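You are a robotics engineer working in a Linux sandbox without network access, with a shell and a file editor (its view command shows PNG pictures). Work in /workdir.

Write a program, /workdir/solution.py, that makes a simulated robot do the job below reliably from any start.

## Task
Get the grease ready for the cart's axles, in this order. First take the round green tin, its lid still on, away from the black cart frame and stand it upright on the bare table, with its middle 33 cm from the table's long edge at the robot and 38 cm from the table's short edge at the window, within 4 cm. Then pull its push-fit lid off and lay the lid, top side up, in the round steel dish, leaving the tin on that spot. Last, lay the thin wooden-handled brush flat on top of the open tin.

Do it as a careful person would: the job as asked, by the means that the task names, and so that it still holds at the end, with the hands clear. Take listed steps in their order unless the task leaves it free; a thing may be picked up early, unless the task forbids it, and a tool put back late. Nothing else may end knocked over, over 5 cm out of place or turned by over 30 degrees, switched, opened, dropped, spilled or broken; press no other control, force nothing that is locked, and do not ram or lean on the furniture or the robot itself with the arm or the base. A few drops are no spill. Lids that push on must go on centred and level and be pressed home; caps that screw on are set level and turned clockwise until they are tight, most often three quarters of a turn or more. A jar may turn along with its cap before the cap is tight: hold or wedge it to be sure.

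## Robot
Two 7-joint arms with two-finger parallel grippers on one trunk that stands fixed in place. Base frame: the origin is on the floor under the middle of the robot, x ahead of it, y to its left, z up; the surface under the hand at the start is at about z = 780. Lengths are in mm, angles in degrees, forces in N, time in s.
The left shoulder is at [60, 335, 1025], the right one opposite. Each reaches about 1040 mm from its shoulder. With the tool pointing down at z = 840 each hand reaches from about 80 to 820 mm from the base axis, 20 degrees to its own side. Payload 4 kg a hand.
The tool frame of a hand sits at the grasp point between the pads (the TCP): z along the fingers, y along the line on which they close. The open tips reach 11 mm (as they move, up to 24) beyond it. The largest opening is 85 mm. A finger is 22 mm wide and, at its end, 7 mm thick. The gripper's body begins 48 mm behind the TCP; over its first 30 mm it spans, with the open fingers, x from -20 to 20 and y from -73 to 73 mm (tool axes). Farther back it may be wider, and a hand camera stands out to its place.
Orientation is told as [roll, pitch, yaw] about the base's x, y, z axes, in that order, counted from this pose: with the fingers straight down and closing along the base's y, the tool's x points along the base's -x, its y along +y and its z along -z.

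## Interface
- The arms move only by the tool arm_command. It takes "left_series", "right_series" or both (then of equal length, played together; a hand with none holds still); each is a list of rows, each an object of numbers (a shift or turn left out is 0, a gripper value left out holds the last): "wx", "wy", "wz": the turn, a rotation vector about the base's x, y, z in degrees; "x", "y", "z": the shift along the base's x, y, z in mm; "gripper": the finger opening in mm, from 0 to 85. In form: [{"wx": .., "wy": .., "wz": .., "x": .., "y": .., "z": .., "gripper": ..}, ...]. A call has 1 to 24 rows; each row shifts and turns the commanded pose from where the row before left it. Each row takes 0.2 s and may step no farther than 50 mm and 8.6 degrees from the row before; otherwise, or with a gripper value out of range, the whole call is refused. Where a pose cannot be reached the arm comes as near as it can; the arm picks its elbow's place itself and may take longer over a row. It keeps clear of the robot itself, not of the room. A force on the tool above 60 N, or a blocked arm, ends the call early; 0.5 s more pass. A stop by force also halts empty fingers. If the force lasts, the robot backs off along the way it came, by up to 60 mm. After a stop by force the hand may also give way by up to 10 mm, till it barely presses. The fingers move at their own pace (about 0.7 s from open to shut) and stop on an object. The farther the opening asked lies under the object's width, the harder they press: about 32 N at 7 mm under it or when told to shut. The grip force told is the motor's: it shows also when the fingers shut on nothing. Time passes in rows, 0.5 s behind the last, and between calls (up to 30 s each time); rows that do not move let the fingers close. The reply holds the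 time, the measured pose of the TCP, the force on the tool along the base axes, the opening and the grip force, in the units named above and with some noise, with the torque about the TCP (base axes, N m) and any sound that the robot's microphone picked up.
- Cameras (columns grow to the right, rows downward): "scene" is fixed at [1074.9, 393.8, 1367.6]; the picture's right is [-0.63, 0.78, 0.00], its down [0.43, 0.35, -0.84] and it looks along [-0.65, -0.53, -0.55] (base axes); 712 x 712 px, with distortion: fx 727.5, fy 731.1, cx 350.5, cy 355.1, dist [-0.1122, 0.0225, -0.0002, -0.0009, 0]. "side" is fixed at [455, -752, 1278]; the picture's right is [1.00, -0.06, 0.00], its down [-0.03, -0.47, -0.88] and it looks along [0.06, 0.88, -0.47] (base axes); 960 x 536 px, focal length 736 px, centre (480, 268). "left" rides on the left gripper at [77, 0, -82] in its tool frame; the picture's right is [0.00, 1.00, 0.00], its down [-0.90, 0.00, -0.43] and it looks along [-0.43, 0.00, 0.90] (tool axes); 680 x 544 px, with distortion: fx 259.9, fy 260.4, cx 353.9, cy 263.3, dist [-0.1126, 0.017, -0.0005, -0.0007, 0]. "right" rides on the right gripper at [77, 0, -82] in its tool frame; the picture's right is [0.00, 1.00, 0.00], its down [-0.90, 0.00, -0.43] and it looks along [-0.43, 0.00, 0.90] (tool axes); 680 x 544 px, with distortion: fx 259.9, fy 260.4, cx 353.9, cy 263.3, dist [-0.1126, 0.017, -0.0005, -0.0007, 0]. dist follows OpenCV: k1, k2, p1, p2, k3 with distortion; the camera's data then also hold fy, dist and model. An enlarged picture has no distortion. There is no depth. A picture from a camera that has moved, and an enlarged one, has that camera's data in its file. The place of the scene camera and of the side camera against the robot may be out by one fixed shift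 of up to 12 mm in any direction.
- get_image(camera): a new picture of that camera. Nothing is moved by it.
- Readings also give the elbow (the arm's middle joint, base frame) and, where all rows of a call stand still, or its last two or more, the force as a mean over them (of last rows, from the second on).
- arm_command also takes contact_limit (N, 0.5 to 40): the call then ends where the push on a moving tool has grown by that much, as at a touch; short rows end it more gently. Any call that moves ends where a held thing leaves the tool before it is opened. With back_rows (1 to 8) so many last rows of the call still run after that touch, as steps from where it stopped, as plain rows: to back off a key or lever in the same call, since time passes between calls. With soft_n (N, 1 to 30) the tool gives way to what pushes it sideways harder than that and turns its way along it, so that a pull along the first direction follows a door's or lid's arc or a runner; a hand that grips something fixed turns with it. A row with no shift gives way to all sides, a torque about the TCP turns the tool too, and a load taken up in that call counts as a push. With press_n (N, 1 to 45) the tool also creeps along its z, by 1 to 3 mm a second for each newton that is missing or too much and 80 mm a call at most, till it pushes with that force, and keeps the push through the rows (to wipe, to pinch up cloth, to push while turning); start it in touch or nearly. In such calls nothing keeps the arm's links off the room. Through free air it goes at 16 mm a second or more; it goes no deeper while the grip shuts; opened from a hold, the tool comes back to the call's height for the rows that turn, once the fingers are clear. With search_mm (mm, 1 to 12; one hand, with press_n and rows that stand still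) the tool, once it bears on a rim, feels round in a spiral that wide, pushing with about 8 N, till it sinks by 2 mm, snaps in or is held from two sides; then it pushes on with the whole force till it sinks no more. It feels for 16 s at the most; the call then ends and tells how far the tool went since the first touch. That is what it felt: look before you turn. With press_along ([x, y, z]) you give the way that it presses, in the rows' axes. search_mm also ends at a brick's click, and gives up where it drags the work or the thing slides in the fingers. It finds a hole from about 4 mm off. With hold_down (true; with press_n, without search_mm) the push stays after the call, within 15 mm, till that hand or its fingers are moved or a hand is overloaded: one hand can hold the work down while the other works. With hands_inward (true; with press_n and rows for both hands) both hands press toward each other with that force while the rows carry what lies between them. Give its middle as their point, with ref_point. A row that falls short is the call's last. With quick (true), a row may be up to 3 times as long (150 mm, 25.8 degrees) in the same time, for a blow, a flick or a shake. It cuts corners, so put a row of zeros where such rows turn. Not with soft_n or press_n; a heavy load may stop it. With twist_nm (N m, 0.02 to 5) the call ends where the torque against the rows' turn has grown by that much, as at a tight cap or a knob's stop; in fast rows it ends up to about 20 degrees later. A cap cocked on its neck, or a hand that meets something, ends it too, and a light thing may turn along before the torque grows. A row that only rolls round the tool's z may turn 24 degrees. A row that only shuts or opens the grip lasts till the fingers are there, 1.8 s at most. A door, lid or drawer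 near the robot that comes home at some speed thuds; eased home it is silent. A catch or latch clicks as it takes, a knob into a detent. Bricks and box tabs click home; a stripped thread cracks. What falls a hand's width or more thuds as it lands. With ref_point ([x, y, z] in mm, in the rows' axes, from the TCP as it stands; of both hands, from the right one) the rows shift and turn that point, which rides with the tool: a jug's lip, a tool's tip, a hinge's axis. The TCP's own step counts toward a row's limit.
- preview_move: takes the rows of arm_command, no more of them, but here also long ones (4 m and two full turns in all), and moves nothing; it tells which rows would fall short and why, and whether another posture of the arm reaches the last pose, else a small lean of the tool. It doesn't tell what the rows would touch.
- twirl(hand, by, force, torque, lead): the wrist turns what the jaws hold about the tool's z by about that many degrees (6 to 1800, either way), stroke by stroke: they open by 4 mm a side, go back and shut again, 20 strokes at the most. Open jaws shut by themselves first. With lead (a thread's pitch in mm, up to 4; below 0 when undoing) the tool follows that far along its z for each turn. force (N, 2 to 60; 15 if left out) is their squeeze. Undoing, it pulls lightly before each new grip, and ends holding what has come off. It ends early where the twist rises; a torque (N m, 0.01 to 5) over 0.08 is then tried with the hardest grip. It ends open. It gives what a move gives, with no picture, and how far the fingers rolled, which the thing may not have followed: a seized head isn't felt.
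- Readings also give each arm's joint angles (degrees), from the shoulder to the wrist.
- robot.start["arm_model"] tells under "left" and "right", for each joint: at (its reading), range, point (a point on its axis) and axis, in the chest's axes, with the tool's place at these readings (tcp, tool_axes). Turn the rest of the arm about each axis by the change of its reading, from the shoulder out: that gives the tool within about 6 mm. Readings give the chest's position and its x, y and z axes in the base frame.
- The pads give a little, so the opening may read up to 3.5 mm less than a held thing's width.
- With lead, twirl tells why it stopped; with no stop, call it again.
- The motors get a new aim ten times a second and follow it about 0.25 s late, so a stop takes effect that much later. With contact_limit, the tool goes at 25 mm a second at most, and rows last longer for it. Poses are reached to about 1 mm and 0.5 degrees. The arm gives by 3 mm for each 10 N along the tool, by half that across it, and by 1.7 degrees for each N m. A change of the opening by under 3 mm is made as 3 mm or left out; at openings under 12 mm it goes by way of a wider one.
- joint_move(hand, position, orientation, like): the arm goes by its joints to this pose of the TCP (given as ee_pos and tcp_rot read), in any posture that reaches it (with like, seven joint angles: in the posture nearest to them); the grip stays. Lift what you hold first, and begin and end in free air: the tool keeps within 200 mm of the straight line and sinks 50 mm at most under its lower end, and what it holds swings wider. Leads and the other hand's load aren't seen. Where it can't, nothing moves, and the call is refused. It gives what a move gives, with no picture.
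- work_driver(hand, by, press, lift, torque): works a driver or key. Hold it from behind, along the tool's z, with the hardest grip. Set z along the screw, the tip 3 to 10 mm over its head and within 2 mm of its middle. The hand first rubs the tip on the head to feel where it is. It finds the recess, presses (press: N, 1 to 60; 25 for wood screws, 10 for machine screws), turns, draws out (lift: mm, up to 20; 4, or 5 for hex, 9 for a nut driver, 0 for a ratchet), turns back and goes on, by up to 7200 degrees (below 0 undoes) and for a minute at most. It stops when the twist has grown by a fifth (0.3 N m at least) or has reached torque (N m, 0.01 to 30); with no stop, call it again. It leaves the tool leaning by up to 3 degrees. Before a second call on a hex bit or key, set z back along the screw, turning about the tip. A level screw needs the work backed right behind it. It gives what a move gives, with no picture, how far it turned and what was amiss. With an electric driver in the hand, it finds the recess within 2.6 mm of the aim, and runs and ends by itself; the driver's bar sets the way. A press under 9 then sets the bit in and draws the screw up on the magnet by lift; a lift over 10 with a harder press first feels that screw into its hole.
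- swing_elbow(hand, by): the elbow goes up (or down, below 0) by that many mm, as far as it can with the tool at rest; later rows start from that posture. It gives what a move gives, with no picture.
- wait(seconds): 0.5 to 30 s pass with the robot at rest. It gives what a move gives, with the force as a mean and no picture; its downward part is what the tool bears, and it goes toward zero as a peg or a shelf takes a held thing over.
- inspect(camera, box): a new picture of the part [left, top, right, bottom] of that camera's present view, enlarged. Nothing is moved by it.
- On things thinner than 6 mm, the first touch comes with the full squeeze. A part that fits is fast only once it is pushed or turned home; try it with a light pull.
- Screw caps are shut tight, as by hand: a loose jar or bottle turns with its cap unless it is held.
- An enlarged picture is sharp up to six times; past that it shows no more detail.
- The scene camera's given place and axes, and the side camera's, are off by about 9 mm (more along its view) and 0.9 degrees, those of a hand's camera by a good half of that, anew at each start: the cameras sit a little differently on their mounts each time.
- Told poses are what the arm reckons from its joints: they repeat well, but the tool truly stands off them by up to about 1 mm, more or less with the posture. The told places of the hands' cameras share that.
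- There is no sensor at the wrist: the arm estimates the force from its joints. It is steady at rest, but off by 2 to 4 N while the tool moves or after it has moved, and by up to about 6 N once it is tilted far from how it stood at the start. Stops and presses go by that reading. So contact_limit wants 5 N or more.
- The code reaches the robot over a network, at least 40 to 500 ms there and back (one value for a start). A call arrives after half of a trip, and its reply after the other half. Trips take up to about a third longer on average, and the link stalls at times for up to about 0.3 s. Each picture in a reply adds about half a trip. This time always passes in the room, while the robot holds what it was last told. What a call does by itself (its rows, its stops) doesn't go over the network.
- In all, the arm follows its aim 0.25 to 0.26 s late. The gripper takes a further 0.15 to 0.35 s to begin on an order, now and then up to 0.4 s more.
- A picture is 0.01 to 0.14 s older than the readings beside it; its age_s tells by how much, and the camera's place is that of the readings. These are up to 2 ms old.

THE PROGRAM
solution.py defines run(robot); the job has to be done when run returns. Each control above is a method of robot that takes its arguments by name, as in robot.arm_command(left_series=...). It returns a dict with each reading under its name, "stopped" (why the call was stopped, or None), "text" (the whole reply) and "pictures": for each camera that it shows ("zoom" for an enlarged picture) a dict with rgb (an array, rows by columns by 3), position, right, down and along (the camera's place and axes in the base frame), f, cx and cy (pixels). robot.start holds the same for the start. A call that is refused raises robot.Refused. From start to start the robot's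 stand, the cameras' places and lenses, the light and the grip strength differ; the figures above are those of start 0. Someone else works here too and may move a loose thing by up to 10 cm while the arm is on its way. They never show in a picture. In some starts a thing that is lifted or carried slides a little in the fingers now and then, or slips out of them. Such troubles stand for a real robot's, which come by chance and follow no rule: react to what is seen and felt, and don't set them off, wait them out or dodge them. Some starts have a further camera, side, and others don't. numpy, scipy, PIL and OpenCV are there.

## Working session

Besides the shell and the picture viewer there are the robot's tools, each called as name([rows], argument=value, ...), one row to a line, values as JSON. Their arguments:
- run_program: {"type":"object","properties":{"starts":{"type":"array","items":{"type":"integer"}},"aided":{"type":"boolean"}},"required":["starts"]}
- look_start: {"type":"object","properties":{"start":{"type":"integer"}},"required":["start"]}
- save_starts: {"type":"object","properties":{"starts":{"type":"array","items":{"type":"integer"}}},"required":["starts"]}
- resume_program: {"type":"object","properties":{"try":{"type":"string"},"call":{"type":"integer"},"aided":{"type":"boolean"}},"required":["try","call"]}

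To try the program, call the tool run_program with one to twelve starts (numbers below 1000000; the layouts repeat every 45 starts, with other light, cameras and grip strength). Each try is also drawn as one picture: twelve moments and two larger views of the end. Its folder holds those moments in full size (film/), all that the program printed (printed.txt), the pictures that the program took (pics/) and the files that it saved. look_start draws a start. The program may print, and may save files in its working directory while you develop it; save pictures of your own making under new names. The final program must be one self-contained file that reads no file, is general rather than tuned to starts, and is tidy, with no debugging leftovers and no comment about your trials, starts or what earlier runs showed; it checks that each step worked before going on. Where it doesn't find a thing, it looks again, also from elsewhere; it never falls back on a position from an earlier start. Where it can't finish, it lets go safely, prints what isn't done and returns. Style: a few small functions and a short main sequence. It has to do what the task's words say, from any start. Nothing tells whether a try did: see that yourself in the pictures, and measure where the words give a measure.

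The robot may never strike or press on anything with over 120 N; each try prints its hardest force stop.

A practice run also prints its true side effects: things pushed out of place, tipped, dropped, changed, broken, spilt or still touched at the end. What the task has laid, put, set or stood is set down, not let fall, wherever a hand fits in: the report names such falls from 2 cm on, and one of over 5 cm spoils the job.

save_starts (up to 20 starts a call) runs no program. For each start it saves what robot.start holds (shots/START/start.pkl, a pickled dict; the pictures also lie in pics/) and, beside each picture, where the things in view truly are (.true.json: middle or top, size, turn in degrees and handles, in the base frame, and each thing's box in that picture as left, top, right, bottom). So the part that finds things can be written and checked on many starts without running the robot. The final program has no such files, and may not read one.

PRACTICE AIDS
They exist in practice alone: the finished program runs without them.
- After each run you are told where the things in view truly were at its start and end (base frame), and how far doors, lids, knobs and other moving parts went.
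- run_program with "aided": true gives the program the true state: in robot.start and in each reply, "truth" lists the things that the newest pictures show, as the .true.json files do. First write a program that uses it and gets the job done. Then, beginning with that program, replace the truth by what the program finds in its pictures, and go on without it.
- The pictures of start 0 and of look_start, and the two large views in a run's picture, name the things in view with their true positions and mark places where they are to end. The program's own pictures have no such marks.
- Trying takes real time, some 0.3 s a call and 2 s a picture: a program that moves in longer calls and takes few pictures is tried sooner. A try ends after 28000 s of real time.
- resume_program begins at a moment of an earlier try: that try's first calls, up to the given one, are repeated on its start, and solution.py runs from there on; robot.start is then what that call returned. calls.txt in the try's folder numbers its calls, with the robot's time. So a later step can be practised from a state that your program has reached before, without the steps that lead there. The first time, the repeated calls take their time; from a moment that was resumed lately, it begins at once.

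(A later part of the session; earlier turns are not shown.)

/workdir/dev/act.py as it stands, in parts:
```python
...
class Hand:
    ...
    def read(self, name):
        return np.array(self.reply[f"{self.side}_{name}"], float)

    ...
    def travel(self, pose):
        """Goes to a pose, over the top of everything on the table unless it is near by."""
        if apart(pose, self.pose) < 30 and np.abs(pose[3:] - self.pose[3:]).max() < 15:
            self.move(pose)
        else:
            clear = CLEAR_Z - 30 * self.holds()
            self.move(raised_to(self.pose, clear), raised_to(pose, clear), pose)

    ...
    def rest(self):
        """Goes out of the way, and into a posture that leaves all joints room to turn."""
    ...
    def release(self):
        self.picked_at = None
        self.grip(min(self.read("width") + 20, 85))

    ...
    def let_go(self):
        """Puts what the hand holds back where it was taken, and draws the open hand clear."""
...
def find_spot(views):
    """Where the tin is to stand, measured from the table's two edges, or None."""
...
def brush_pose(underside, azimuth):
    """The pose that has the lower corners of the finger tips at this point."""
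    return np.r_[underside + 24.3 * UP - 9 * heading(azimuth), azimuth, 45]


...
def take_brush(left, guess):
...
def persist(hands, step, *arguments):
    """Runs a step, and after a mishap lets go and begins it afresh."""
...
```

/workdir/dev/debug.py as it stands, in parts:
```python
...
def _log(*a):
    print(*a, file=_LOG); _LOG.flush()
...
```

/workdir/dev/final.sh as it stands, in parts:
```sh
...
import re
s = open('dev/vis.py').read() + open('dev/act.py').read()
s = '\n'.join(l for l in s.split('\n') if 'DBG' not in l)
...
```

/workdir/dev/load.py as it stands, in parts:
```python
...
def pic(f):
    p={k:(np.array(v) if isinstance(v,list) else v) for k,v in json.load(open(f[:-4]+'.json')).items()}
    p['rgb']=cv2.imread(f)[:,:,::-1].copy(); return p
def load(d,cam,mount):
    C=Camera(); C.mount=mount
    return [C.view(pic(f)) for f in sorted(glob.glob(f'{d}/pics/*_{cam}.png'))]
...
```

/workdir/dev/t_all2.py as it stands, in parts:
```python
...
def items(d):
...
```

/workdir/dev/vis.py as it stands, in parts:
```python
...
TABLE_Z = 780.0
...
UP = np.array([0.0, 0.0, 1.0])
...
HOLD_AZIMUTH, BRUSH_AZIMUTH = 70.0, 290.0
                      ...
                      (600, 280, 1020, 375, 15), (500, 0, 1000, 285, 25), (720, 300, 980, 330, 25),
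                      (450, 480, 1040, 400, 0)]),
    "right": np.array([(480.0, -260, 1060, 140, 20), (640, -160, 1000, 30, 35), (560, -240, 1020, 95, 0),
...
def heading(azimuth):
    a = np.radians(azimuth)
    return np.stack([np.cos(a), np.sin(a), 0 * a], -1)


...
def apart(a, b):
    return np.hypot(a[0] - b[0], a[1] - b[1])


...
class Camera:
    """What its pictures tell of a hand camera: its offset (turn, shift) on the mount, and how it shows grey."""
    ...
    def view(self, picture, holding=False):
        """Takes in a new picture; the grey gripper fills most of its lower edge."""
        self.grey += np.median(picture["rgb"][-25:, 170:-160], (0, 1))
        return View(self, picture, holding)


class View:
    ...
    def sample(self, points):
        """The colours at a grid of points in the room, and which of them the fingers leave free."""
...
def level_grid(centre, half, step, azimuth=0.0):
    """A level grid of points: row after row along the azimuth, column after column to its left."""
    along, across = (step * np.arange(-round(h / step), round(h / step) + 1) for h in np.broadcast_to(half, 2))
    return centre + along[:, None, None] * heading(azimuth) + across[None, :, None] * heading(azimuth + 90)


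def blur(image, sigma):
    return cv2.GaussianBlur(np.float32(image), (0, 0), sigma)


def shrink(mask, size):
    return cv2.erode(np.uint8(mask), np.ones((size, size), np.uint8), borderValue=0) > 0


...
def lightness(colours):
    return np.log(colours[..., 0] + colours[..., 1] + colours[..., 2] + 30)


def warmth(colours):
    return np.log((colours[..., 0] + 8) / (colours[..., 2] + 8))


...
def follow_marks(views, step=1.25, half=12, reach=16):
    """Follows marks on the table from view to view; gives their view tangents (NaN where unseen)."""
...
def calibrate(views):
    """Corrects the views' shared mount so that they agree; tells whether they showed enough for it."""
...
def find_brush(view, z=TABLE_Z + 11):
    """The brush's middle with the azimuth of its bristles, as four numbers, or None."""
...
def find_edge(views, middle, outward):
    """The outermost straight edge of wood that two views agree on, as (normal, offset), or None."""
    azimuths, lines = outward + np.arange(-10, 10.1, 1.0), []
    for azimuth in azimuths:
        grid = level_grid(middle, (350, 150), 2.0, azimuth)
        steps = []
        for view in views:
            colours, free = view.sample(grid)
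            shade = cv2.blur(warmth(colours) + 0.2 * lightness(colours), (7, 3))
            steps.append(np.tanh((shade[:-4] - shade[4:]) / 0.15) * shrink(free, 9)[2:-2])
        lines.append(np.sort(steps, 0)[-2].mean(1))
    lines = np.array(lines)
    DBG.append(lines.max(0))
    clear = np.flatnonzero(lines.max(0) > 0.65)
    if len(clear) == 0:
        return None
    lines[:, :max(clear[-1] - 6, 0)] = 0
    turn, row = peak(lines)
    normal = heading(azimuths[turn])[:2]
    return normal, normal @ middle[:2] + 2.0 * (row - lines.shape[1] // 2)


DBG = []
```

View /tmp/m.png

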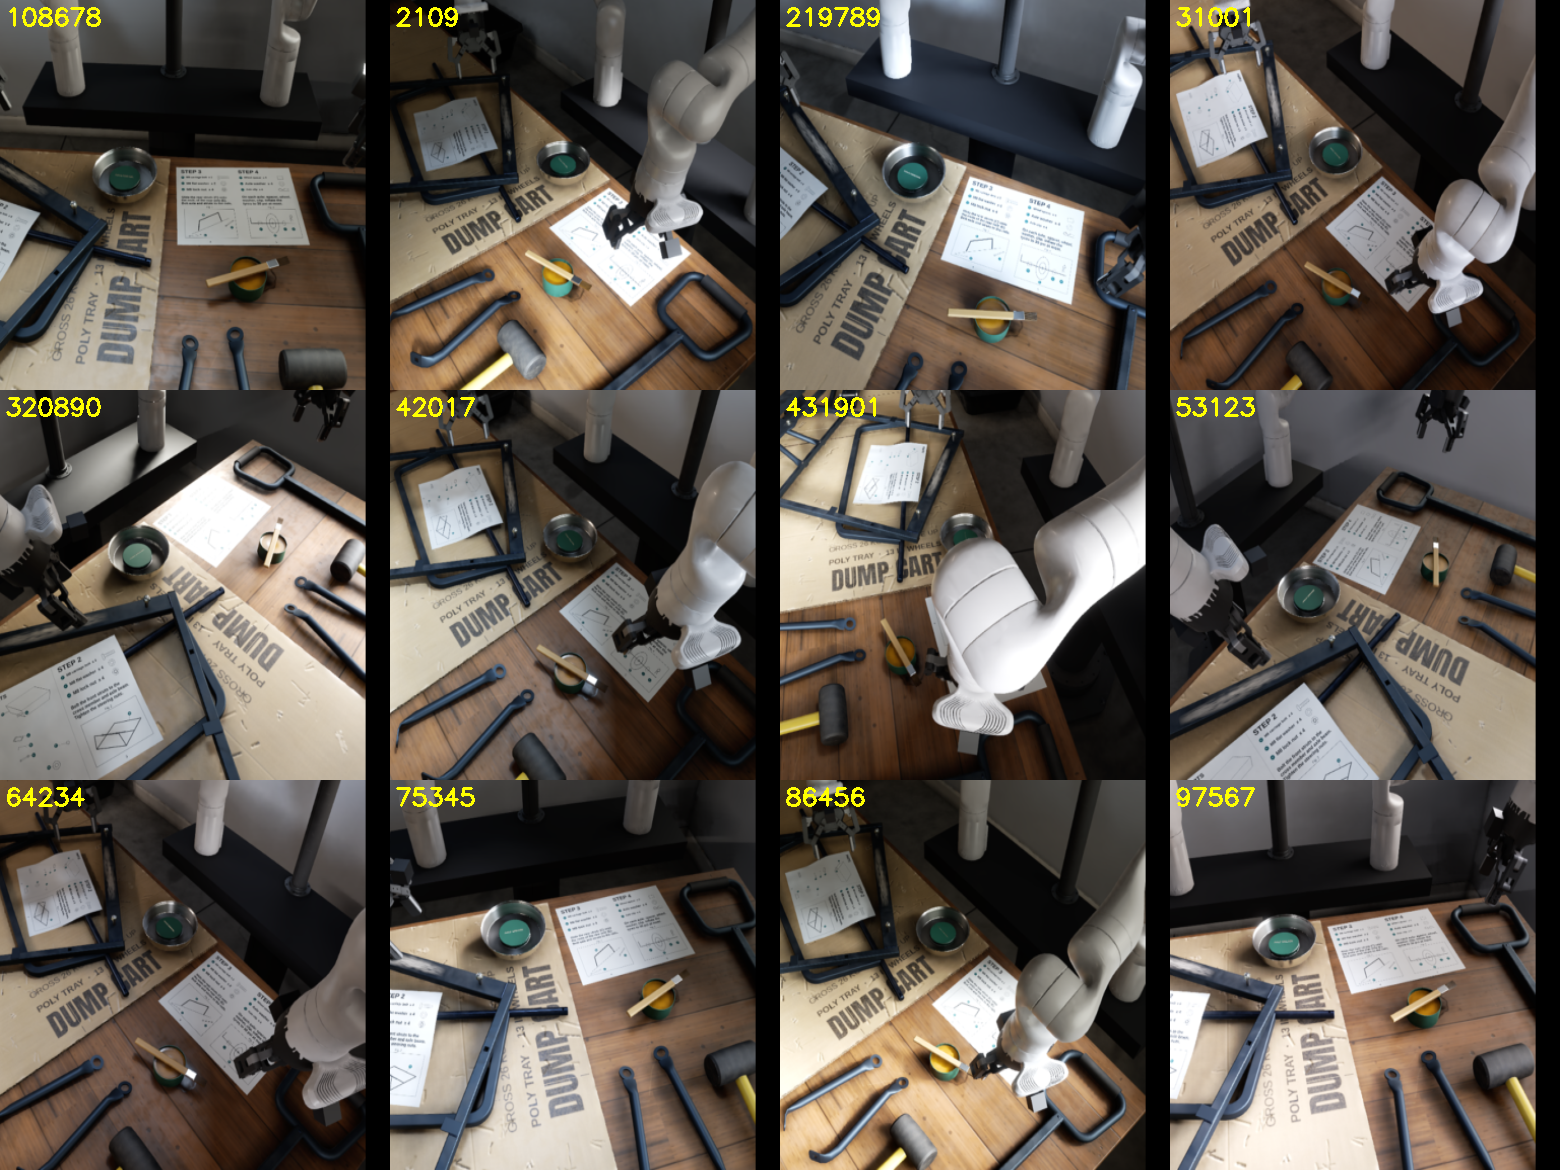

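```bash
cd /workdir/dev; export OMP_NUM_THREADS=1 OPENBLAS_NUM_THREADS=1; cat > t_surv.py <<'E'
from load import *
import sys,vis
from multiprocessing import Pool
cv2.setNumThreads(1)
np.set_printoptions(precision=1,suppress=True)
exec(open('act.py').read())
def job(d):
    r0=min(int(f.split('/')[-1][:3]) for f in glob.glob(f'{d}/pics/*_right.png') if '000_' not in f)
    fs=[f for f in sorted(glob.glob(f'{d}/pics/*_left.png')) if int(f.split('/')[-1][:3])<r0]
    C=Camera(); V=[]; out=[]
    for f in fs:
        V.insert(0,C.view(pic(f)))
        if len(V)>4:
            ok=calibrate(V); n=len(follow_marks(V)); DBG.clear(); s=find_spot(V); e=['%.2f'%x.max() for x in DBG]
            out.append('n%d %s %s'%(n,None if s is None else s[:2],' '.join(e)))
    b=[]
    for v in V:
        DBG.clear(); find_brush(v); b.append('%.2f'%DBG[-1])
    return d[8:]+' '+' | '.join(out)+' brush '+' '.join(b)
for l in Pool(2).imap(job,sorted(sum([glob.glob('../runs/'+g) for g in sys.argv[1:]],[]))): print(l,flush=True)
E
timeout 570 python3 t_surv.py '030_*' '029_*'
```

```text
029_start2001 n289 [606. 196.] 0.95 0.93 brush 0.17 0.70 0.07 0.06 0.04
029_start2002 n245 [656. 240.] 0.95 0.81 brush 0.45 0.74 0.36 0.36 0.21
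029_start2003 n163 [710. 190.] 0.95 0.92 brush 0.04 0.57 0.18 0.28 0.09
029_start2004 n220 [662.  190.4] 0.95 0.88 brush 0.21 0.68 0.34 0.16 0.10
029_start2005 n158 [660. 140.] 0.95 0.93 brush 0.25 0.58 0.27 0.34 0.06
029_start2106 n91 [710.5 190. ] 0.94 0.90 brush 0.22 0.64 0.09 0.26 0.17
029_start2107 n183 [658. 192.] 0.95 0.90 brush 0.16 0.60 0.19 0.10 0.17
029_start2108 n187 [708. 192.] 0.95 0.92 brush 0.14 0.63 0.06 0.04 0.04
029_start2109 n110 [658.  187.5] 0.95 0.89 brush 0.23 0.70 0.23 0.16 0.16
029_start2110 n70 [658.8 196. ] 0.85 0.90 brush 0.21 0.69 0.08 0.11 0.11
029_start2211 n251 [616.  178.3] 0.94 0.85 brush 0.23 0.64 0.17 0.13 0.03
029_start2212 n337 [660. 240.] 0.95 0.93 brush 0.20 0.66 0.16 0.48 0.14
030_start108678 n206 [710. 190.] 0.95 0.90 brush 0.15 0.61 0.36 0.31 0.02
030_start2109 n110 [660.  192.4] 0.95 0.89 brush 0.26 0.70 0.25 0.08 0.16
030_start219789 n122 [658.  191.5] 0.95 0.93 brush 0.07 0.69 0.05 0.14 0.16
030_start31001 n263 None 0.94 0.62 | n365 None 0.94 0.60 | n460 None 0.94 0.60 | n607 [660. 190.] 0.95 0.78 brush 0.06 0.15 0.68 0.03 0.46 0.05 0.09 0.12
030_start320890 n144 [658. 188.] 0.95 0.92 brush 0.22 0.68 0.28 0.07 0.21
030_start42017 n259 None 0.95 0.57 | n359 None 0.95 0.56 | n465 None 0.95 0.57 | n590 [660. 238.] 0.95 0.81 brush 0.03 0.21 0.62 0.60 0.61 0.04 0.07 0.11
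030_start431901 n226 [712.5 190. ] 0.95 0.88 brush 0.25 0.56 0.13 0.27 0.03
030_start53123 n151 [710. 186.] 0.95 0.93 brush 0.15 0.63 0.07 0.20 0.08
030_start64234 n222 [660. 192.] 0.95 0.93 brush 0.05 0.69 0.23 0.14 0.13
030_start75345 n239 [660. 140.] 0.94 0.90 brush 0.16 0.61 0.02 0.16 0.10
030_start86456 n114 [606. 194.] 0.94 0.92 brush 0.21 0.68 0.09 0.06 0.04
030_start97567 n237 [660. 238.] 0.95 0.91 brush 0.20 0.66 0.28 0.18 0.06
```

```bash
cd /workdir/dev; export OMP_NUM_THREADS=1 OPENBLAS_NUM_THREADS=1; cat > t_edge_v.py <<'E'
from load import *
import sys
rows=[]
for s in sys.argv[1:]:
    d='../runs/'+s
    r0=min(int(f.split('/')[-1][:3]) for f in glob.glob(f'{d}/pics/*_right.png') if '000_' not in f)
    fs=[f for f in sorted(glob.glob(f'{d}/pics/*_left.png')) if int(f.split('/')[-1][:3])<r0]
    C=Camera(); V=[C.view(pic(f)) for f in fs]
    grid=level_grid(np.array([520,500,TABLE_Z]),(350,150),2.0,90)
    ims=[]
    for v in V:
        c,free=v.sample(grid); ims.append((np.clip(c,0,255)*(0.4+0.6*free[...,None]))[::-1,::-1,::-1].astype(np.uint8))
    while len(ims)<8: ims.append(ims[0]*0)
    raw=[cv2.resize(V[k].picture['rgb'][:,:,::-1],(439,351)) for k in (2,)]
    rows.append(np.hstack(ims+raw))
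cv2.imwrite('/tmp/m.png',np.vstack(rows))
E
python3 t_edge_v.py 030_start31001 030_start42017 029_start2002
```

```text
(no output)
```

View /tmp/m.png

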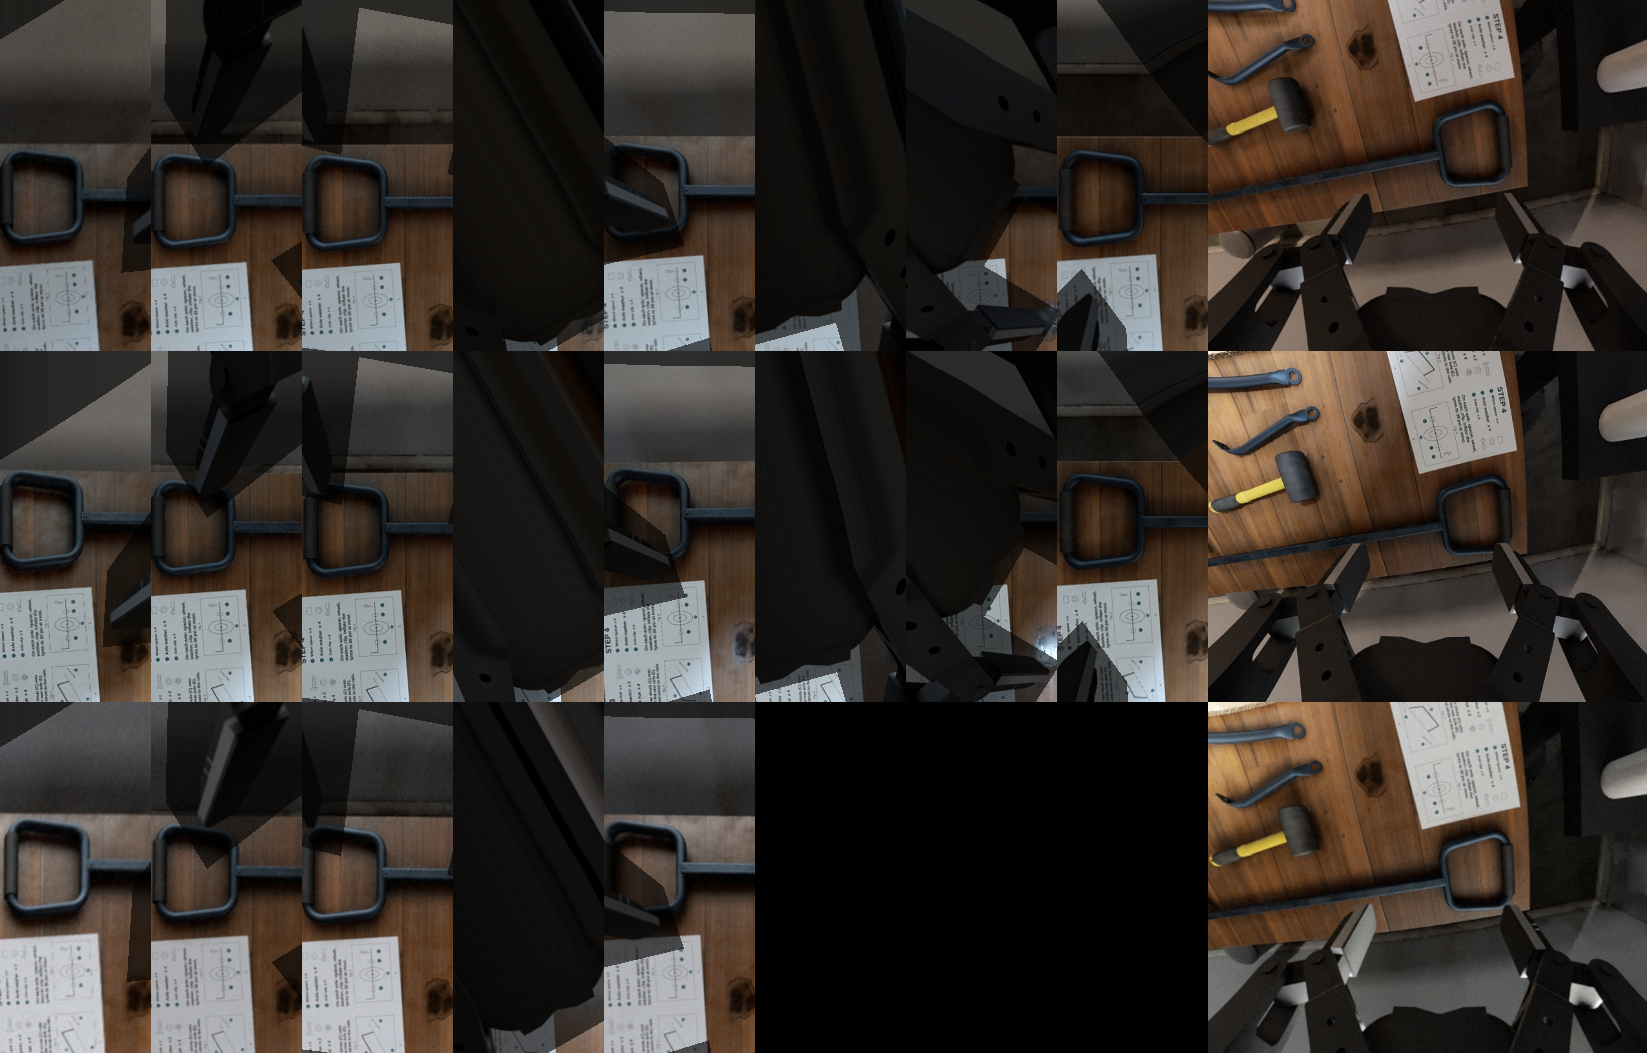

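```bash
cd /workdir/dev; export OMP_NUM_THREADS=1 OPENBLAS_NUM_THREADS=1; cat > t_edge_prep.py <<'E'
from load import *
from multiprocessing import Pool
cv2.setNumThreads(1)
exec(open('act.py').read())
def job(d):
    rs=[int(f.split('/')[-1][:3]) for f in glob.glob(f'{d}/pics/*_right.png') if '000_' not in f]
    if not rs: return
    fs=[f for f in sorted(glob.glob(f'{d}/pics/*_left.png')) if int(f.split('/')[-1][:3])<min(rs)]
    if len(fs)<5: return
    C=Camera(); V=[C.view(pic(f)) for f in fs]
    calibrate(V[::-1]); s=find_spot(V)
    if s is None: print('none',d); return
    return d,fs,C.mount.copy(),s
seen={}
for d in sorted(glob.glob('../runs/*')): 
    if len(glob.glob(d+'/pics/*_left.png'))>=5 and d[8:11] not in ('004','005','006','007','008','012','015','016','018','019','020','021','022','023','024'): seen[d.split('start')[-1]]=d
R=[r for r in Pool(2).map(job,list(seen.values())) if r]
pickle.dump(R,open('edge_runs.pkl','wb')); print(len(R))
E
timeout 560 python3 t_edge_prep.py
```

```text
48
```

```bash
cd /workdir/dev; export OMP_NUM_THREADS=1 OPENBLAS_NUM_THREADS=1; cat > t_edge_var.py <<'E'
from load import *
from multiprocessing import Pool
cv2.setNumThreads(1)
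R=pickle.load(open('edge_runs.pkl','rb'))
VAR={'cur':lambda w,l:(w+0.2*l)/0.15,
 'pos':lambda w,l:(w+0.2*np.maximum(l,0))/0.15,
 'pos.1':lambda w,l:(w+0.1*np.maximum(l,0))/0.1,
 'w.1':lambda w,l:w/0.1,
 'w.07':lambda w,l:w/0.07,
 'abs':lambda w,l:w*(1+3*np.abs(l))/0.15,
 'l.05':lambda w,l:(w+0.05*l)/0.1}
def job(r):
    d,fs,m,s=r
    C=Camera(); V=[C.view(pic(f)) for f in fs[:5]]; C.mount[:]=m
    out={}
    for name,middle,outward,true in (('long',np.array([400,330,TABLE_Z]),180,400-(s[0]-330)),('short',np.array([520,500,TABLE_Z]),90,s[1]+380-500)):
        L={}
        for az in outward+np.arange(-10,10.1,1.0):
            grid=level_grid(middle,(350,150),2.0,az); S={}
            for v in V:
                c,free=v.sample(grid); w=cv2.blur(warmth(c),(7,3)); l=cv2.blur(lightness(c),(7,3)); fr=shrink(free,9)
                for g in (2,3):
                    for k,f in VAR.items():
                        S.setdefault((k,g),[]).append((np.tanh(f(w[:-2*g]-w[2*g:],l[:-2*g]-l[2*g:]))*fr[g:-g])[3-g:351-2*g-(3-g)])
            for k in S: L.setdefault(k,[]).append(np.sort(S[k],0)[-2].mean(1))
        for k in L:
            l=np.array(L[k]).max(0); x=2.0*(np.arange(len(l))-len(l)//2)
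            out[name,k]=(l[np.abs(x-true)<10].max(), l[x>true+25].max())
    return d,out
O=Pool(2).map(job,R)
for k in O[0][1]:
    a=np.array([o[k] for d,o in O]); print(k,'true',np.sort(a[:,0])[:4].round(2),'false',np.sort(a[:,1])[-4:].round(2), O[a[:,0].argmin()][0][8:], O[a[:,1].argmax()][0][8:])
E
timeout 570 python3 t_edge_var.py
```

```text
('long', ('cur', 2)) true [0.85 0.94 0.94 0.94] false [0.26 0.3  0.31 0.37] 029_start2110 029_start2110
('long', ('pos', 2)) true [0.86 0.94 0.94 0.94] false [0.49 0.5  0.55 0.66] 029_start2110 029_start2110
('long', ('pos.1', 2)) true [0.9  0.94 0.94 0.94] false [0.55 0.62 0.64 0.71] 029_start2110 029_start2110
('long', ('w.1', 2)) true [0.85 0.92 0.94 0.94] false [0.44 0.58 0.63 0.7 ] 029_start2110 029_start2110
('long', ('w.07', 2)) true [0.91 0.94 0.95 0.95] false [0.56 0.68 0.69 0.73] 029_start2110 029_start2110
('long', ('abs', 2)) true [0.89 0.95 0.95 0.95] false [0.57 0.67 0.67 0.73] 029_start2110 029_start2110
('long', ('l.05', 2)) true [0.87 0.93 0.94 0.94] false [0.44 0.53 0.59 0.69] 029_start2110 029_start2110
('long', ('cur', 3)) true [0.89 0.94 0.94 0.94] false [0.41 0.45 0.52 0.55] 029_start2110 028_start1510
('long', ('pos', 3)) true [0.89 0.94 0.94 0.94] false [0.55 0.56 0.67 0.77] 029_start2110 029_start2110
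('long', ('pos.1', 3)) true [0.91 0.94 0.94 0.95] false [0.61 0.65 0.71 0.79] 029_start2110 029_start2110
('long', ('w.1', 3)) true [0.87 0.93 0.94 0.94] false [0.59 0.6  0.7  0.78] 029_start2110 029_start2110
('long', ('w.07', 3)) true [0.92 0.94 0.95 0.95] false [0.67 0.71 0.73 0.81] 029_start2110 029_start2110
('long', ('abs', 3)) true [0.92 0.95 0.95 0.95] false [0.68 0.7  0.71 0.78] 029_start2110 029_start2110
('long', ('l.05', 3)) true [0.89 0.94 0.94 0.94] false [0.54 0.56 0.69 0.77] 029_start2110 029_start2110
('short', ('cur', 2)) true [0.5  0.62 0.81 0.81] false [0.22 0.23 0.24 0.24] 030_start42017 029_start2211
('short', ('pos', 2)) true [0.5  0.62 0.81 0.81] false [0.23 0.24 0.25 0.26] 030_start42017 017_start20
('short', ('pos.1', 2)) true [0.53 0.56 0.76 0.81] false [0.25 0.27 0.27 0.3 ] 030_start42017 017_start20
('short', ('w.1', 2)) true [0.43 0.49 0.56 0.63] false [0.24 0.25 0.25 0.28] 030_start31001 017_start20
('short', ('w.07', 2)) true [0.56 0.56 0.69 0.74] false [0.28 0.28 0.29 0.33] 030_start31001 017_start20
('short', ('abs', 2)) true [0.46 0.48 0.71 0.76] false [0.22 0.25 0.25 0.26] 030_start31001 017_start20
('short', ('l.05', 2)) true [0.5  0.51 0.68 0.72] false [0.24 0.26 0.26 0.28] 030_start31001 017_start20
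('short', ('cur', 3)) true [0.58 0.74 0.86 0.89] false [0.25 0.27 0.29 0.29] 030_start42017 029_start2211
('short', ('pos', 3)) true [0.58 0.74 0.86 0.89] false [0.26 0.28 0.29 0.32] 030_start42017 017_start20
('short', ('pos.1', 3)) true [0.57 0.63 0.83 0.89] false [0.3  0.3  0.31 0.36] 030_start42017 017_start20
('short', ('w.1', 3)) true [0.44 0.54 0.61 0.73] false [0.28 0.29 0.29 0.34] 030_start31001 017_start20
('short', ('w.07', 3)) true [0.56 0.61 0.74 0.83] false [0.33 0.34 0.35 0.39] 030_start31001 017_start20
('short', ('abs', 3)) true [0.49 0.54 0.75 0.84] false [0.26 0.29 0.29 0.33] 030_start31001 017_start20
('short', ('l.05', 3)) true [0.51 0.55 0.71 0.8 ] false [0.28 0.29 0.29 0.34] 030_start31001 017_start20
```

```bash
cd /workdir/dev; export OMP_NUM_THREADS=1 OPENBLAS_NUM_THREADS=1; cat > t_edge_one.py <<'E'
from load import *
R=pickle.load(open('edge_runs.pkl','rb'))
np.set_printoptions(precision=2,suppress=True,linewidth=200)
for d,fs,m,s in R:
    if not any(k in d for k in ('31001','42017','2002','2211')): continue
    C=Camera(); V=[C.view(pic(f)) for f in fs]; C.mount[:]=m
    print(d,m,s,C.grey/C.grey.mean())
    grid=level_grid(np.array([520,s[1]+380,TABLE_Z]),(20,150),2.0,90)
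    for k,v in enumerate(V):
        c,free=v.sample(grid); fr=shrink(free,9)
        if not fr[10].any(): continue
        w=cv2.blur(warmth(c),(7,3)); l=cv2.blur(lightness(c),(7,3)); sh=w+.2*l
        st=(np.tanh((sh[:-4]-sh[4:])/.15)*fr[2:-2]).mean(1)
        print('  ',k,'free %.2f'%fr[10].mean(),'best %.2f at %d'%(st.max(),2*(st.argmax()-8)),'in',c[6][fr[10]].mean(0).astype(int),'out',c[14][fr[10]].mean(0).astype(int))
E
python3 t_edge_one.py
```

```text
../runs/029_start2002 [-0.08 -0.15  0.49 -1.59 -0.25  7.56] [656. 240. 817.] [1.02 1.01 0.97]
   0 free 0.95 best 0.80 at 0 in [125 117 111] out [40 39 38]
   1 free 0.19 best 0.17 at -2 in [96 82 72] out [27 25 23]
   2 free 0.65 best 0.54 at 0 in [103  87  77] out [34 31 28]
   4 free 0.95 best 0.89 at -2 in [122 112 105] out [42 42 42]
../runs/029_start2211 [ 0.05 -0.23  0.21 -7.06  0.4   2.75] [616.   178.28 817.  ] [1.02 0.99 0.99]
   0 free 0.95 best 0.90 at 0 in [83 72 60] out [28 27 26]
   1 free 0.56 best 0.50 at 6 in [80 64 51] out [16 12  9]
   2 free 0.66 best 0.62 at 8 in [82 65 51] out [21 16 11]
   4 free 0.83 best 0.83 at 4 in [103  88  74] out [39 38 38]
../runs/030_start31001 [ 0.01 -0.28 -0.23  1.79  6.74  5.46] [660. 190. 817.] [1.11 0.98 0.91]
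   0 free 0.95 best 0.47 at 0 in [74 68 63] out [34 31 29]
   1 free 0.55 best 0.37 at 2 in [75 63 53] out [21 17 14]
   2 free 0.68 best 0.44 at 2 in [75 61 51] out [24 20 16]
   4 free 0.92 best 0.76 at 0 in [87 78 71] out [47 45 44]
   7 free 0.86 best 0.85 at -4 in [56 38 25] out [20 16 12]
../runs/030_start42017 [ 0.82 -0.06 -0.18  4.56  4.03  4.71] [660. 238. 817.] [1.08 0.99 0.93]
   0 free 0.95 best 0.32 at 2 in [74 72 70] out [63 62 60]
   1 free 0.28 best 0.16 at -2 in [71 60 49] out [68 65 59]
   2 free 0.66 best 0.47 at 4 in [68 57 48] out [22 20 16]
   4 free 0.95 best 0.82 at 0 in [80 73 67] out [51 51 51]
   7 free 0.72 best 0.72 at -2 in [53 36 24] out [25 23 21]
```

```bash
cd /workdir/dev; export OMP_NUM_THREADS=1 OPENBLAS_NUM_THREADS=1; cat > t_edge_var.py <<'E'
from load import *
from multiprocessing import Pool
cv2.setNumThreads(1)
R=pickle.load(open('edge_runs.pkl','rb'))
def job(r):
    d,fs,m,s=r
    C=Camera(); V=[C.view(pic(f)) for f in fs[:5]]; C.mount[:]=m
    out={}
    for name,middle,outward,true in (('long',np.array([400,330,TABLE_Z]),180,400-(s[0]-330)),('short',np.array([520,500,TABLE_Z]),90,s[1]+380-500)):
        L={}
        for az in outward+np.arange(-10,10.1,1.0):
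            grid=level_grid(middle,(350,150),2.0,az); S={}; F=[]
            for v in V:
                c,free=v.sample(grid); w=cv2.blur(warmth(c),(7,3)); l=cv2.blur(lightness(c),(7,3)); fr=shrink(free,9)
                F.append(fr[3:-3])
                for kl,sc in ((0.2,0.15),(0.3,0.15),(0.4,0.2),(0.3,0.12)):
                    sh=w+kl*l
                    for g in (2,3):
                        S.setdefault((kl,sc,g),[]).append((np.tanh((sh[:-2*g]-sh[2*g:])/sc)*fr[g:-g])[3-g:351-2*g-(3-g)])
            F=np.array(F)
            for k in S:
                L.setdefault(('col',)+k,[]).append(np.sort(S[k],0)[-2].mean(1))
                L.setdefault(('nrm',)+k,[]).append(np.sort(np.mean(S[k],2)/np.maximum(F.mean(2),0.6),0)[-2])
        for k in L:
            l=np.array(L[k]).max(0); x=2.0*(np.arange(len(l))-len(l)//2)
            out[name,k]=(l[np.abs(x-true)<10].max(), l[x>true+25].max(), l[x<true-25].max())
    return d,out
O=Pool(2).map(job,R)
for k in O[0][1]:
    a=np.array([o[k] for d,o in O]); print(k,'true',np.sort(a[:,0])[:4].round(2),'outer',np.sort(a[:,1])[-3:].round(2),'inner',np.sort(a[:,2])[-3:].round(2))
E
timeout 570 python3 t_edge_var.py
```

```text
('long', ('col', 0.2, 0.15, 2)) true [0.85 0.94 0.94 0.94] outer [0.3  0.31 0.37] inner [0.76 0.76 0.76]
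('long', ('nrm', 0.2, 0.15, 2)) true [0.9  0.99 0.99 0.99] outer [0.41 0.49 0.51] inner [0.79 0.79 0.8 ]
('long', ('col', 0.2, 0.15, 3)) true [0.89 0.94 0.94 0.94] outer [0.45 0.52 0.55] inner [0.82 0.82 0.83]
('long', ('nrm', 0.2, 0.15, 3)) true [0.93 0.99 1.   1.  ] outer [0.64 0.66 0.68] inner [0.85 0.85 0.86]
('long', ('col', 0.3, 0.15, 2)) true [0.89 0.94 0.94 0.94] outer [0.31 0.32 0.35] inner [0.79 0.79 0.79]
('long', ('nrm', 0.3, 0.15, 2)) true [0.94 1.   1.   1.  ] outer [0.43 0.48 0.5 ] inner [0.82 0.83 0.83]
('long', ('col', 0.3, 0.15, 3)) true [0.92 0.95 0.95 0.95] outer [0.44 0.49 0.6 ] inner [0.84 0.84 0.84]
('long', ('nrm', 0.3, 0.15, 3)) true [0.96 1.   1.   1.  ] outer [0.6  0.65 0.73] inner [0.88 0.88 0.88]
('long', ('col', 0.4, 0.2, 2)) true [0.88 0.94 0.94 0.94] outer [0.29 0.31 0.32] inner [0.73 0.74 0.75]
('long', ('nrm', 0.4, 0.2, 2)) true [0.92 0.99 0.99 0.99] outer [0.39 0.46 0.49] inner [0.77 0.77 0.79]
('long', ('col', 0.4, 0.2, 3)) true [0.91 0.94 0.94 0.95] outer [0.46 0.47 0.57] inner [0.77 0.77 0.77]
('long', ('nrm', 0.4, 0.2, 3)) true [0.96 1.   1.   1.  ] outer [0.61 0.62 0.71] inner [0.81 0.81 0.82]
('long', ('col', 0.3, 0.12, 2)) true [0.92 0.95 0.95 0.95] outer [0.35 0.38 0.42] inner [0.83 0.84 0.85]
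('long', ('nrm', 0.3, 0.12, 2)) true [0.97 1.   1.   1.  ] outer [0.51 0.52 0.54] inner [0.88 0.89 0.9 ]
('long', ('col', 0.3, 0.12, 3)) true [0.94 0.95 0.95 0.95] outer [0.49 0.54 0.64] inner [0.88 0.88 0.89]
('long', ('nrm', 0.3, 0.12, 3)) true [0.99 1.   1.   1.  ] outer [0.67 0.67 0.77] inner [0.93 0.93 0.93]
('short', ('col', 0.2, 0.15, 2)) true [0.5  0.62 0.81 0.81] outer [0.23 0.24 0.24] inner [0.63 0.64 0.65]
('short', ('nrm', 0.2, 0.15, 2)) true [0.7  0.71 0.84 0.88] outer [0.34 0.35 0.38] inner [0.74 0.74 0.76]
('short', ('col', 0.2, 0.15, 3)) true [0.58 0.74 0.86 0.89] outer [0.27 0.29 0.29] inner [0.65 0.66 0.68]
('short', ('nrm', 0.2, 0.15, 3)) true [0.81 0.82 0.91 0.94] outer [0.42 0.43 0.47] inner [0.78 0.78 0.8 ]
('short', ('col', 0.3, 0.15, 2)) true [0.64 0.82 0.89 0.9 ] outer [0.24 0.24 0.26] inner [0.62 0.62 0.63]
('short', ('nrm', 0.3, 0.15, 2)) true [0.89 0.89 0.96 0.96] outer [0.34 0.36 0.41] inner [0.75 0.75 0.76]
('short', ('col', 0.3, 0.15, 3)) true [0.68 0.88 0.92 0.93] outer [0.27 0.28 0.3 ] inner [0.66 0.66 0.67]
('short', ('nrm', 0.3, 0.15, 3)) true [0.93 0.93 0.98 0.99] outer [0.4  0.43 0.5 ] inner [0.78 0.78 0.8 ]
('short', ('col', 0.4, 0.2, 2)) true [0.64 0.83 0.89 0.9 ] outer [0.22 0.22 0.25] inner [0.61 0.61 0.61]
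('short', ('nrm', 0.4, 0.2, 2)) true [0.86 0.88 0.95 0.96] outer [0.31 0.33 0.38] inner [0.71 0.72 0.73]
('short', ('col', 0.4, 0.2, 3)) true [0.66 0.86 0.92 0.92] outer [0.25 0.27 0.29] inner [0.62 0.62 0.63]
('short', ('nrm', 0.4, 0.2, 3)) true [0.88 0.91 0.98 0.98] outer [0.36 0.38 0.47] inner [0.75 0.76 0.78]
('short', ('col', 0.3, 0.12, 2)) true [0.68 0.87 0.92 0.92] outer [0.25 0.26 0.27] inner [0.64 0.65 0.65]
('short', ('nrm', 0.3, 0.12, 2)) true [0.94 0.94 0.98 0.98] outer [0.35 0.4  0.44] inner [0.76 0.76 0.78]
('short', ('col', 0.3, 0.12, 3)) true [0.71 0.91 0.94 0.94] outer [0.29 0.3  0.31] inner [0.69 0.7  0.71]
('short', ('nrm', 0.3, 0.12, 3)) true [0.96 0.97 0.99 1.  ] outer [0.41 0.46 0.53] inner [0.8  0.8  0.82]
```

```bash
cd /workdir; export OMP_NUM_THREADS=1 OPENBLAS_NUM_THREADS=1; python3 - <<'E'
s=open('dev/vis.py').read()
s=s.replace('''            shade = cv2.blur(warmth(colours) + 0.2 * lightness(colours), (7, 3))
            steps.append(np.tanh((shade[:-4] - shade[4:]) / 0.15) * shrink(free, 9)[2:-2])
        lines.append(np.sort(steps, 0)[-2].mean(1))
''','''            shade, seen = cv2.blur(warmth(colours) + 0.3 * lightness(colours), (7, 3)), shrink(free, 9)[2:-2]
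            steps.append((np.tanh((shade[:-4] - shade[4:]) / 0.13) * seen).mean(1) / np.maximum(seen.mean(1), 0.6))
        lines.append(np.sort(steps, 0)[-2])
''').replace('lines.max(0) > 0.65','lines.max(0) > 0.8').replace('''                      (450, 480, 1040, 400, 0)]),''','''                      (450, 480, 1040, 400, 0), (540, 470, 1040, 410, 0)]),''')
open('dev/vis.py','w').write(s)
E
cd dev; cat > t_edge_chk.py <<'E'
from load import *
from multiprocessing import Pool
cv2.setNumThreads(1)
exec(open('act.py').read())
R=pickle.load(open('edge_runs.pkl','rb'))
LAY=np.array([[660,140],[660,240],[660,190],[610,190],[710,190]])
def job(r):
    d,fs,m,s=r; out=[]
    for n in sorted({5,len(fs)}):
        C=Camera(); V=[C.view(pic(f)) for f in fs[:n]]; C.mount[:]=m
        p=find_spot(V); t=LAY[np.linalg.norm(LAY-s[:2],axis=1).argmin()]
        out.append((d[8:],n,999 if p is None else apart(p,t),apart(s,t)))
    return out
O=sum(Pool(2).map(job,R),[])
print('mean new %.1f old %.1f'%(np.mean([o[2] for o in O]),np.mean([o[3] for o in O])), len(O))
for o in sorted(O,key=lambda o:-o[2])[:8]: print(o[0],o[1],'%.1f old %.1f'%o[2:])
E
timeout 500 python3 t_edge_chk.py
```

```text
mean new 3.1 old 3.0 50
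029_start2211 5 16.1 old 13.2
028_start101 5 12.3 old 8.8
014_start24 5 10.8 old 8.9
014_start21 5 8.9 old 6.5
026_start1409 5 7.7 old 2.5
029_start2001 5 7.2 old 7.2
029_start2004 5 6.8 old 2.0
030_start219789 5 4.8 old 2.5
```

```bash
cd /workdir; cat > dev/drop_brush.py <<'E'


_real_lay_brush = lay_brush
def _drops(left, spot, guess):
    globals()['lay_brush'] = _real_lay_brush
    for k, (along, across) in enumerate(OFFS[int(spot[0] + 25) // 50 % 3]):
        _log('0 DROP', along, across)
        with suppress(Mishap):
            take_brush(left, guess if k == 0 else np.r_[spot[:2], 791, 110])
            left.travel(brush_pose(spot + 25 * UP + along * heading(110) + across * heading(20), BRUSH_AZIMUTH))
        left.release(); left.let_go(); left.rest()
        try:
            persist([left], _real_lay_brush, left, spot, guess); print('ok', along, across)
        except Mishap as e:
            print('FAILED', along, across, e); return
lay_brush = _drops
OFFS = [[(48, 0), (0, 36), (10, 15)], [(-50, 0), (70, 5), (-30, 28)], [(25, 30), (-75, 0), (55, -20)]]
E
cat dev/vis.py dev/act.py dev/debug.py dev/drop_brush.py > solution.py
```

```text
(no output)
```

run_program(starts=[31001,86456,53123], aided=true)

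```text
start 31001: the program ran to its end; ended at 514 s after 249 calls; force stops 0; side effects: none; picture: runs/031_start31001/film.png
truly, at the start (base frame, mm): grease tin middle [523.0, -239.0, 844.0], turned 90.0 degrees; assembly table right end top [660.0, 190.0, 780.0], turned 90.0 degrees; grease brush middle [770.0, -69.0, 792.0], turned 90.0 degrees; grease tin lid middle [523.0, -239.0, 859.0], turned 90.0 degrees; lock nut middle [563.0, -168.0, 849.0], turned 90.0 degrees; steel parts dish middle [440.0, -80.0, 809.0], turned 90.0 degrees; wheel fitting sheet middle [465.0, 185.0, 780.0], its own corners [[583.0, 51.0, 780.0], [563.0, 334.0, 780.0], [347.0, 319.0, 780.0], [367.0, 36.0, 780.0]], 100% lying open; lock nut middle [383.0, -492.0, 849.0], turned 90.0 degrees
truly, at the end (base frame, mm): grease tin middle [657.0, 193.0, 798.0], turned 89.0 degrees; assembly table right end top [660.0, 190.0, 780.0], turned 90.0 degrees; grease brush middle [719.0, 150.0, 784.0], turned 97.0 degrees; lock nut middle [563.0, -168.0, 849.0], turned 90.0 degrees; instruction leaflet middle [616.0, -418.0, 797.0], its own corners [[681.0, -584.0, 790.0], [757.0, -311.0, 788.0], [551.0, -252.0, 806.0], [475.0, -526.0, 801.0]], 100% lying open; rear axle assembly middle [668.0, -421.0, 798.0], turned 80.0 degrees; tow handle middle [812.0, 450.0, 793.0], turned 90.0 degrees; lock nut middle [383.0, -492.0, 849.0], turned 90.0 degrees; wheel fitting sheet middle [465.0, 185.0, 780.0], its own corners [[583.0, 51.0, 780.0], [563.0, 334.0, 780.0], [347.0, 319.0, 780.0], [367.0, 36.0, 780.0]], 100% lying open; grease tin lid middle [439.0, -87.0, 807.0], turned 85.0 degrees; steel parts dish middle [440.0, -80.0, 809.0], turned 90.0 degrees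; rubber mallet middle [950.0, 295.0, 809.0], turned -177.0 degrees; cart chassis middle [773.0, -499.0, 857.0], turned 90.0 degrees; flattened carton middle [718.0, -615.0, 784.0], turned 90.0 degrees; left rear strut middle [874.0, 169.0, 785.0], turned 123.0 degrees
Trying again: the brush was not caught: the fingers stopped at 0 mm
Trying again: the brush was not caught: the fingers stopped at 0 mm
Trying again: the brush was not caught: the fingers stopped at 0 mm
Trying again: the brush was not caught: the fingers stopped at 0 mm
Trying again: the brush was not caught: the fingers stopped at 0 mm
Trying again: the brush was not caught: the fingers stopped at 0 mm
FAILED -50 0 the brush was not caught: the fingers stopped at 0 mm

start 86456: the program ran to its end; ended at 663 s after 322 calls; force stops 0; side effects: none; picture: runs/031_start86456/film.png
truly, at the start (base frame, mm): grease tin middle [473.0, -240.0, 844.0], turned 90.0 degrees; assembly table right end top [610.0, 190.0, 780.0], turned 90.0 degrees; grease brush middle [720.0, -69.0, 792.0], turned 90.0 degrees; grease tin lid middle [473.0, -240.0, 859.0], turned 90.0 degrees; lock nut middle [513.0, -168.0, 849.0], turned 90.0 degrees; wheel fitting sheet middle [415.0, 185.0, 780.0], its own corners [[533.0, 51.0, 780.0], [513.0, 334.0, 780.0], [297.0, 319.0, 780.0], [317.0, 36.0, 780.0]], 100% lying open; instruction leaflet middle [566.0, -418.0, 797.0], its own corners [[631.0, -584.0, 790.0], [707.0, -311.0, 788.0], [501.0, -253.0, 806.0], [425.0, -526.0, 801.0]], 100% lying open; lock nut middle [333.0, -492.0, 849.0], turned 90.0 degrees; rear axle assembly middle [618.0, -421.0, 798.0], turned 80.0 degrees; steel parts dish middle [390.0, -80.0, 809.0], turned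 90.0 degrees
truly, at the end (base frame, mm): grease tin middle [607.0, 194.0, 798.0], turned 87.0 degrees; assembly table right end top [610.0, 190.0, 780.0], turned 90.0 degrees; grease brush middle [669.0, 232.0, 784.0], turned 104.0 degrees; instruction leaflet middle [566.0, -418.0, 797.0], its own corners [[631.0, -584.0, 790.0], [707.0, -311.0, 788.0], [501.0, -253.0, 806.0], [425.0, -526.0, 801.0]], 100% lying open; lock nut middle [513.0, -168.0, 849.0], turned 90.0 degrees; rear axle assembly middle [618.0, -421.0, 798.0], turned 80.0 degrees; tow handle middle [762.0, 450.0, 793.0], turned 90.0 degrees; rubber mallet middle [900.0, 295.0, 809.0], turned -177.0 degrees; lock nut middle [333.0, -492.0, 849.0], turned 90.0 degrees; cart chassis middle [723.0, -499.0, 857.0], turned 90.0 degrees; wheel fitting sheet middle [415.0, 185.0, 780.0], its own corners [[533.0, 51.0, 780.0], [513.0, 334.0, 780.0], [297.0, 319.0, 780.0], [317.0, 36.0, 780.0]], 100% lying open; grease tin lid middle [393.0, -81.0, 807.0], turned 91.0 degrees; steel parts dish middle [390.0, -80.0, 809.0], turned 90.0 degrees; left rear strut middle [824.0, 169.0, 785.0], turned 123.0 degrees; flattened carton middle [668.0, -615.0, 784.0], turned 90.0 degrees; right rear strut middle [845.0, 84.0, 785.0], turned -122.0 degrees
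truly, parts that move: tie bar turns from 0 (shut) to 30 (open) degrees: 0 at the start, 0 to 0 on the way, 0 at the end
ok 48 0
Trying again: the brush was not found
Trying again: the brush was not found
Trying again: the brush was not found
Trying again: the brush was not found
Trying again: the brush was not found
Trying again: the brush was not found
FAILED 0 36 the brush was not found

start 53123: the program ran to its end; ended at 599 s after 318 calls; force stops 0; side effects: none; picture: runs/031_start53123/film.png
truly, at the start (base frame, mm): grease tin middle [573.0, -239.0, 844.0], turned 90.0 degrees; assembly table right end top [710.0, 190.0, 780.0], turned 90.0 degrees; grease brush middle [820.0, -69.0, 792.0], turned 90.0 degrees; grease tin lid middle [573.0, -239.0, 859.0], turned 90.0 degrees; lock nut middle [613.0, -168.0, 849.0], turned 90.0 degrees; lock nut middle [433.0, -492.0, 849.0], turned 90.0 degrees; steel parts dish middle [490.0, -80.0, 809.0], turned 90.0 degrees; wheel fitting sheet middle [515.0, 185.0, 780.0], its own corners [[633.0, 51.0, 780.0], [613.0, 334.0, 780.0], [397.0, 319.0, 780.0], [417.0, 36.0, 780.0]], 100% lying open
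truly, at the end (base frame, mm): grease tin middle [719.0, 186.0, 798.0], turned 75.0 degrees; assembly table right end top [710.0, 190.0, 780.0], turned 90.0 degrees; grease brush middle [718.0, 187.0, 819.0], turned 110.0 degrees; lock nut middle [613.0, -168.0, 849.0], turned 90.0 degrees; instruction leaflet middle [666.0, -418.0, 797.0], its own corners [[731.0, -584.0, 790.0], [807.0, -311.0, 788.0], [601.0, -252.0, 806.0], [525.0, -526.0, 801.0]], 100% lying open; lock nut middle [433.0, -492.0, 849.0], turned 90.0 degrees; rear axle assembly middle [718.0, -421.0, 798.0], turned 80.0 degrees; tow handle middle [862.0, 450.0, 793.0], turned 90.0 degrees; wheel fitting sheet middle [515.0, 185.0, 780.0], its own corners [[633.0, 51.0, 780.0], [613.0, 334.0, 780.0], [397.0, 319.0, 780.0], [417.0, 36.0, 780.0]], 100% lying open; grease tin lid middle [487.0, -89.0, 807.0], turned 86.0 degrees; steel parts dish middle [490.0, -80.0, 809.0], turned 90.0 degrees; rubber mallet middle [1000.0, 295.0, 809.0], turned -177.0 degrees; cart chassis middle [823.0, -499.0, 857.0], turned 90.0 degrees; flattened carton middle [768.0, -615.0, 784.0], turned 90.0 degrees
Trying again: the brush was not caught: the fingers stopped at 0 mm
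Trying again: the brush was not caught: the fingers stopped at 0 mm
Trying again: the brush was not caught: the fingers stopped at 0 mm
ok 25 30
Trying again: the brush was not caught: the fingers stopped at 0 mm
ok -75 0
ok 55 -20
```

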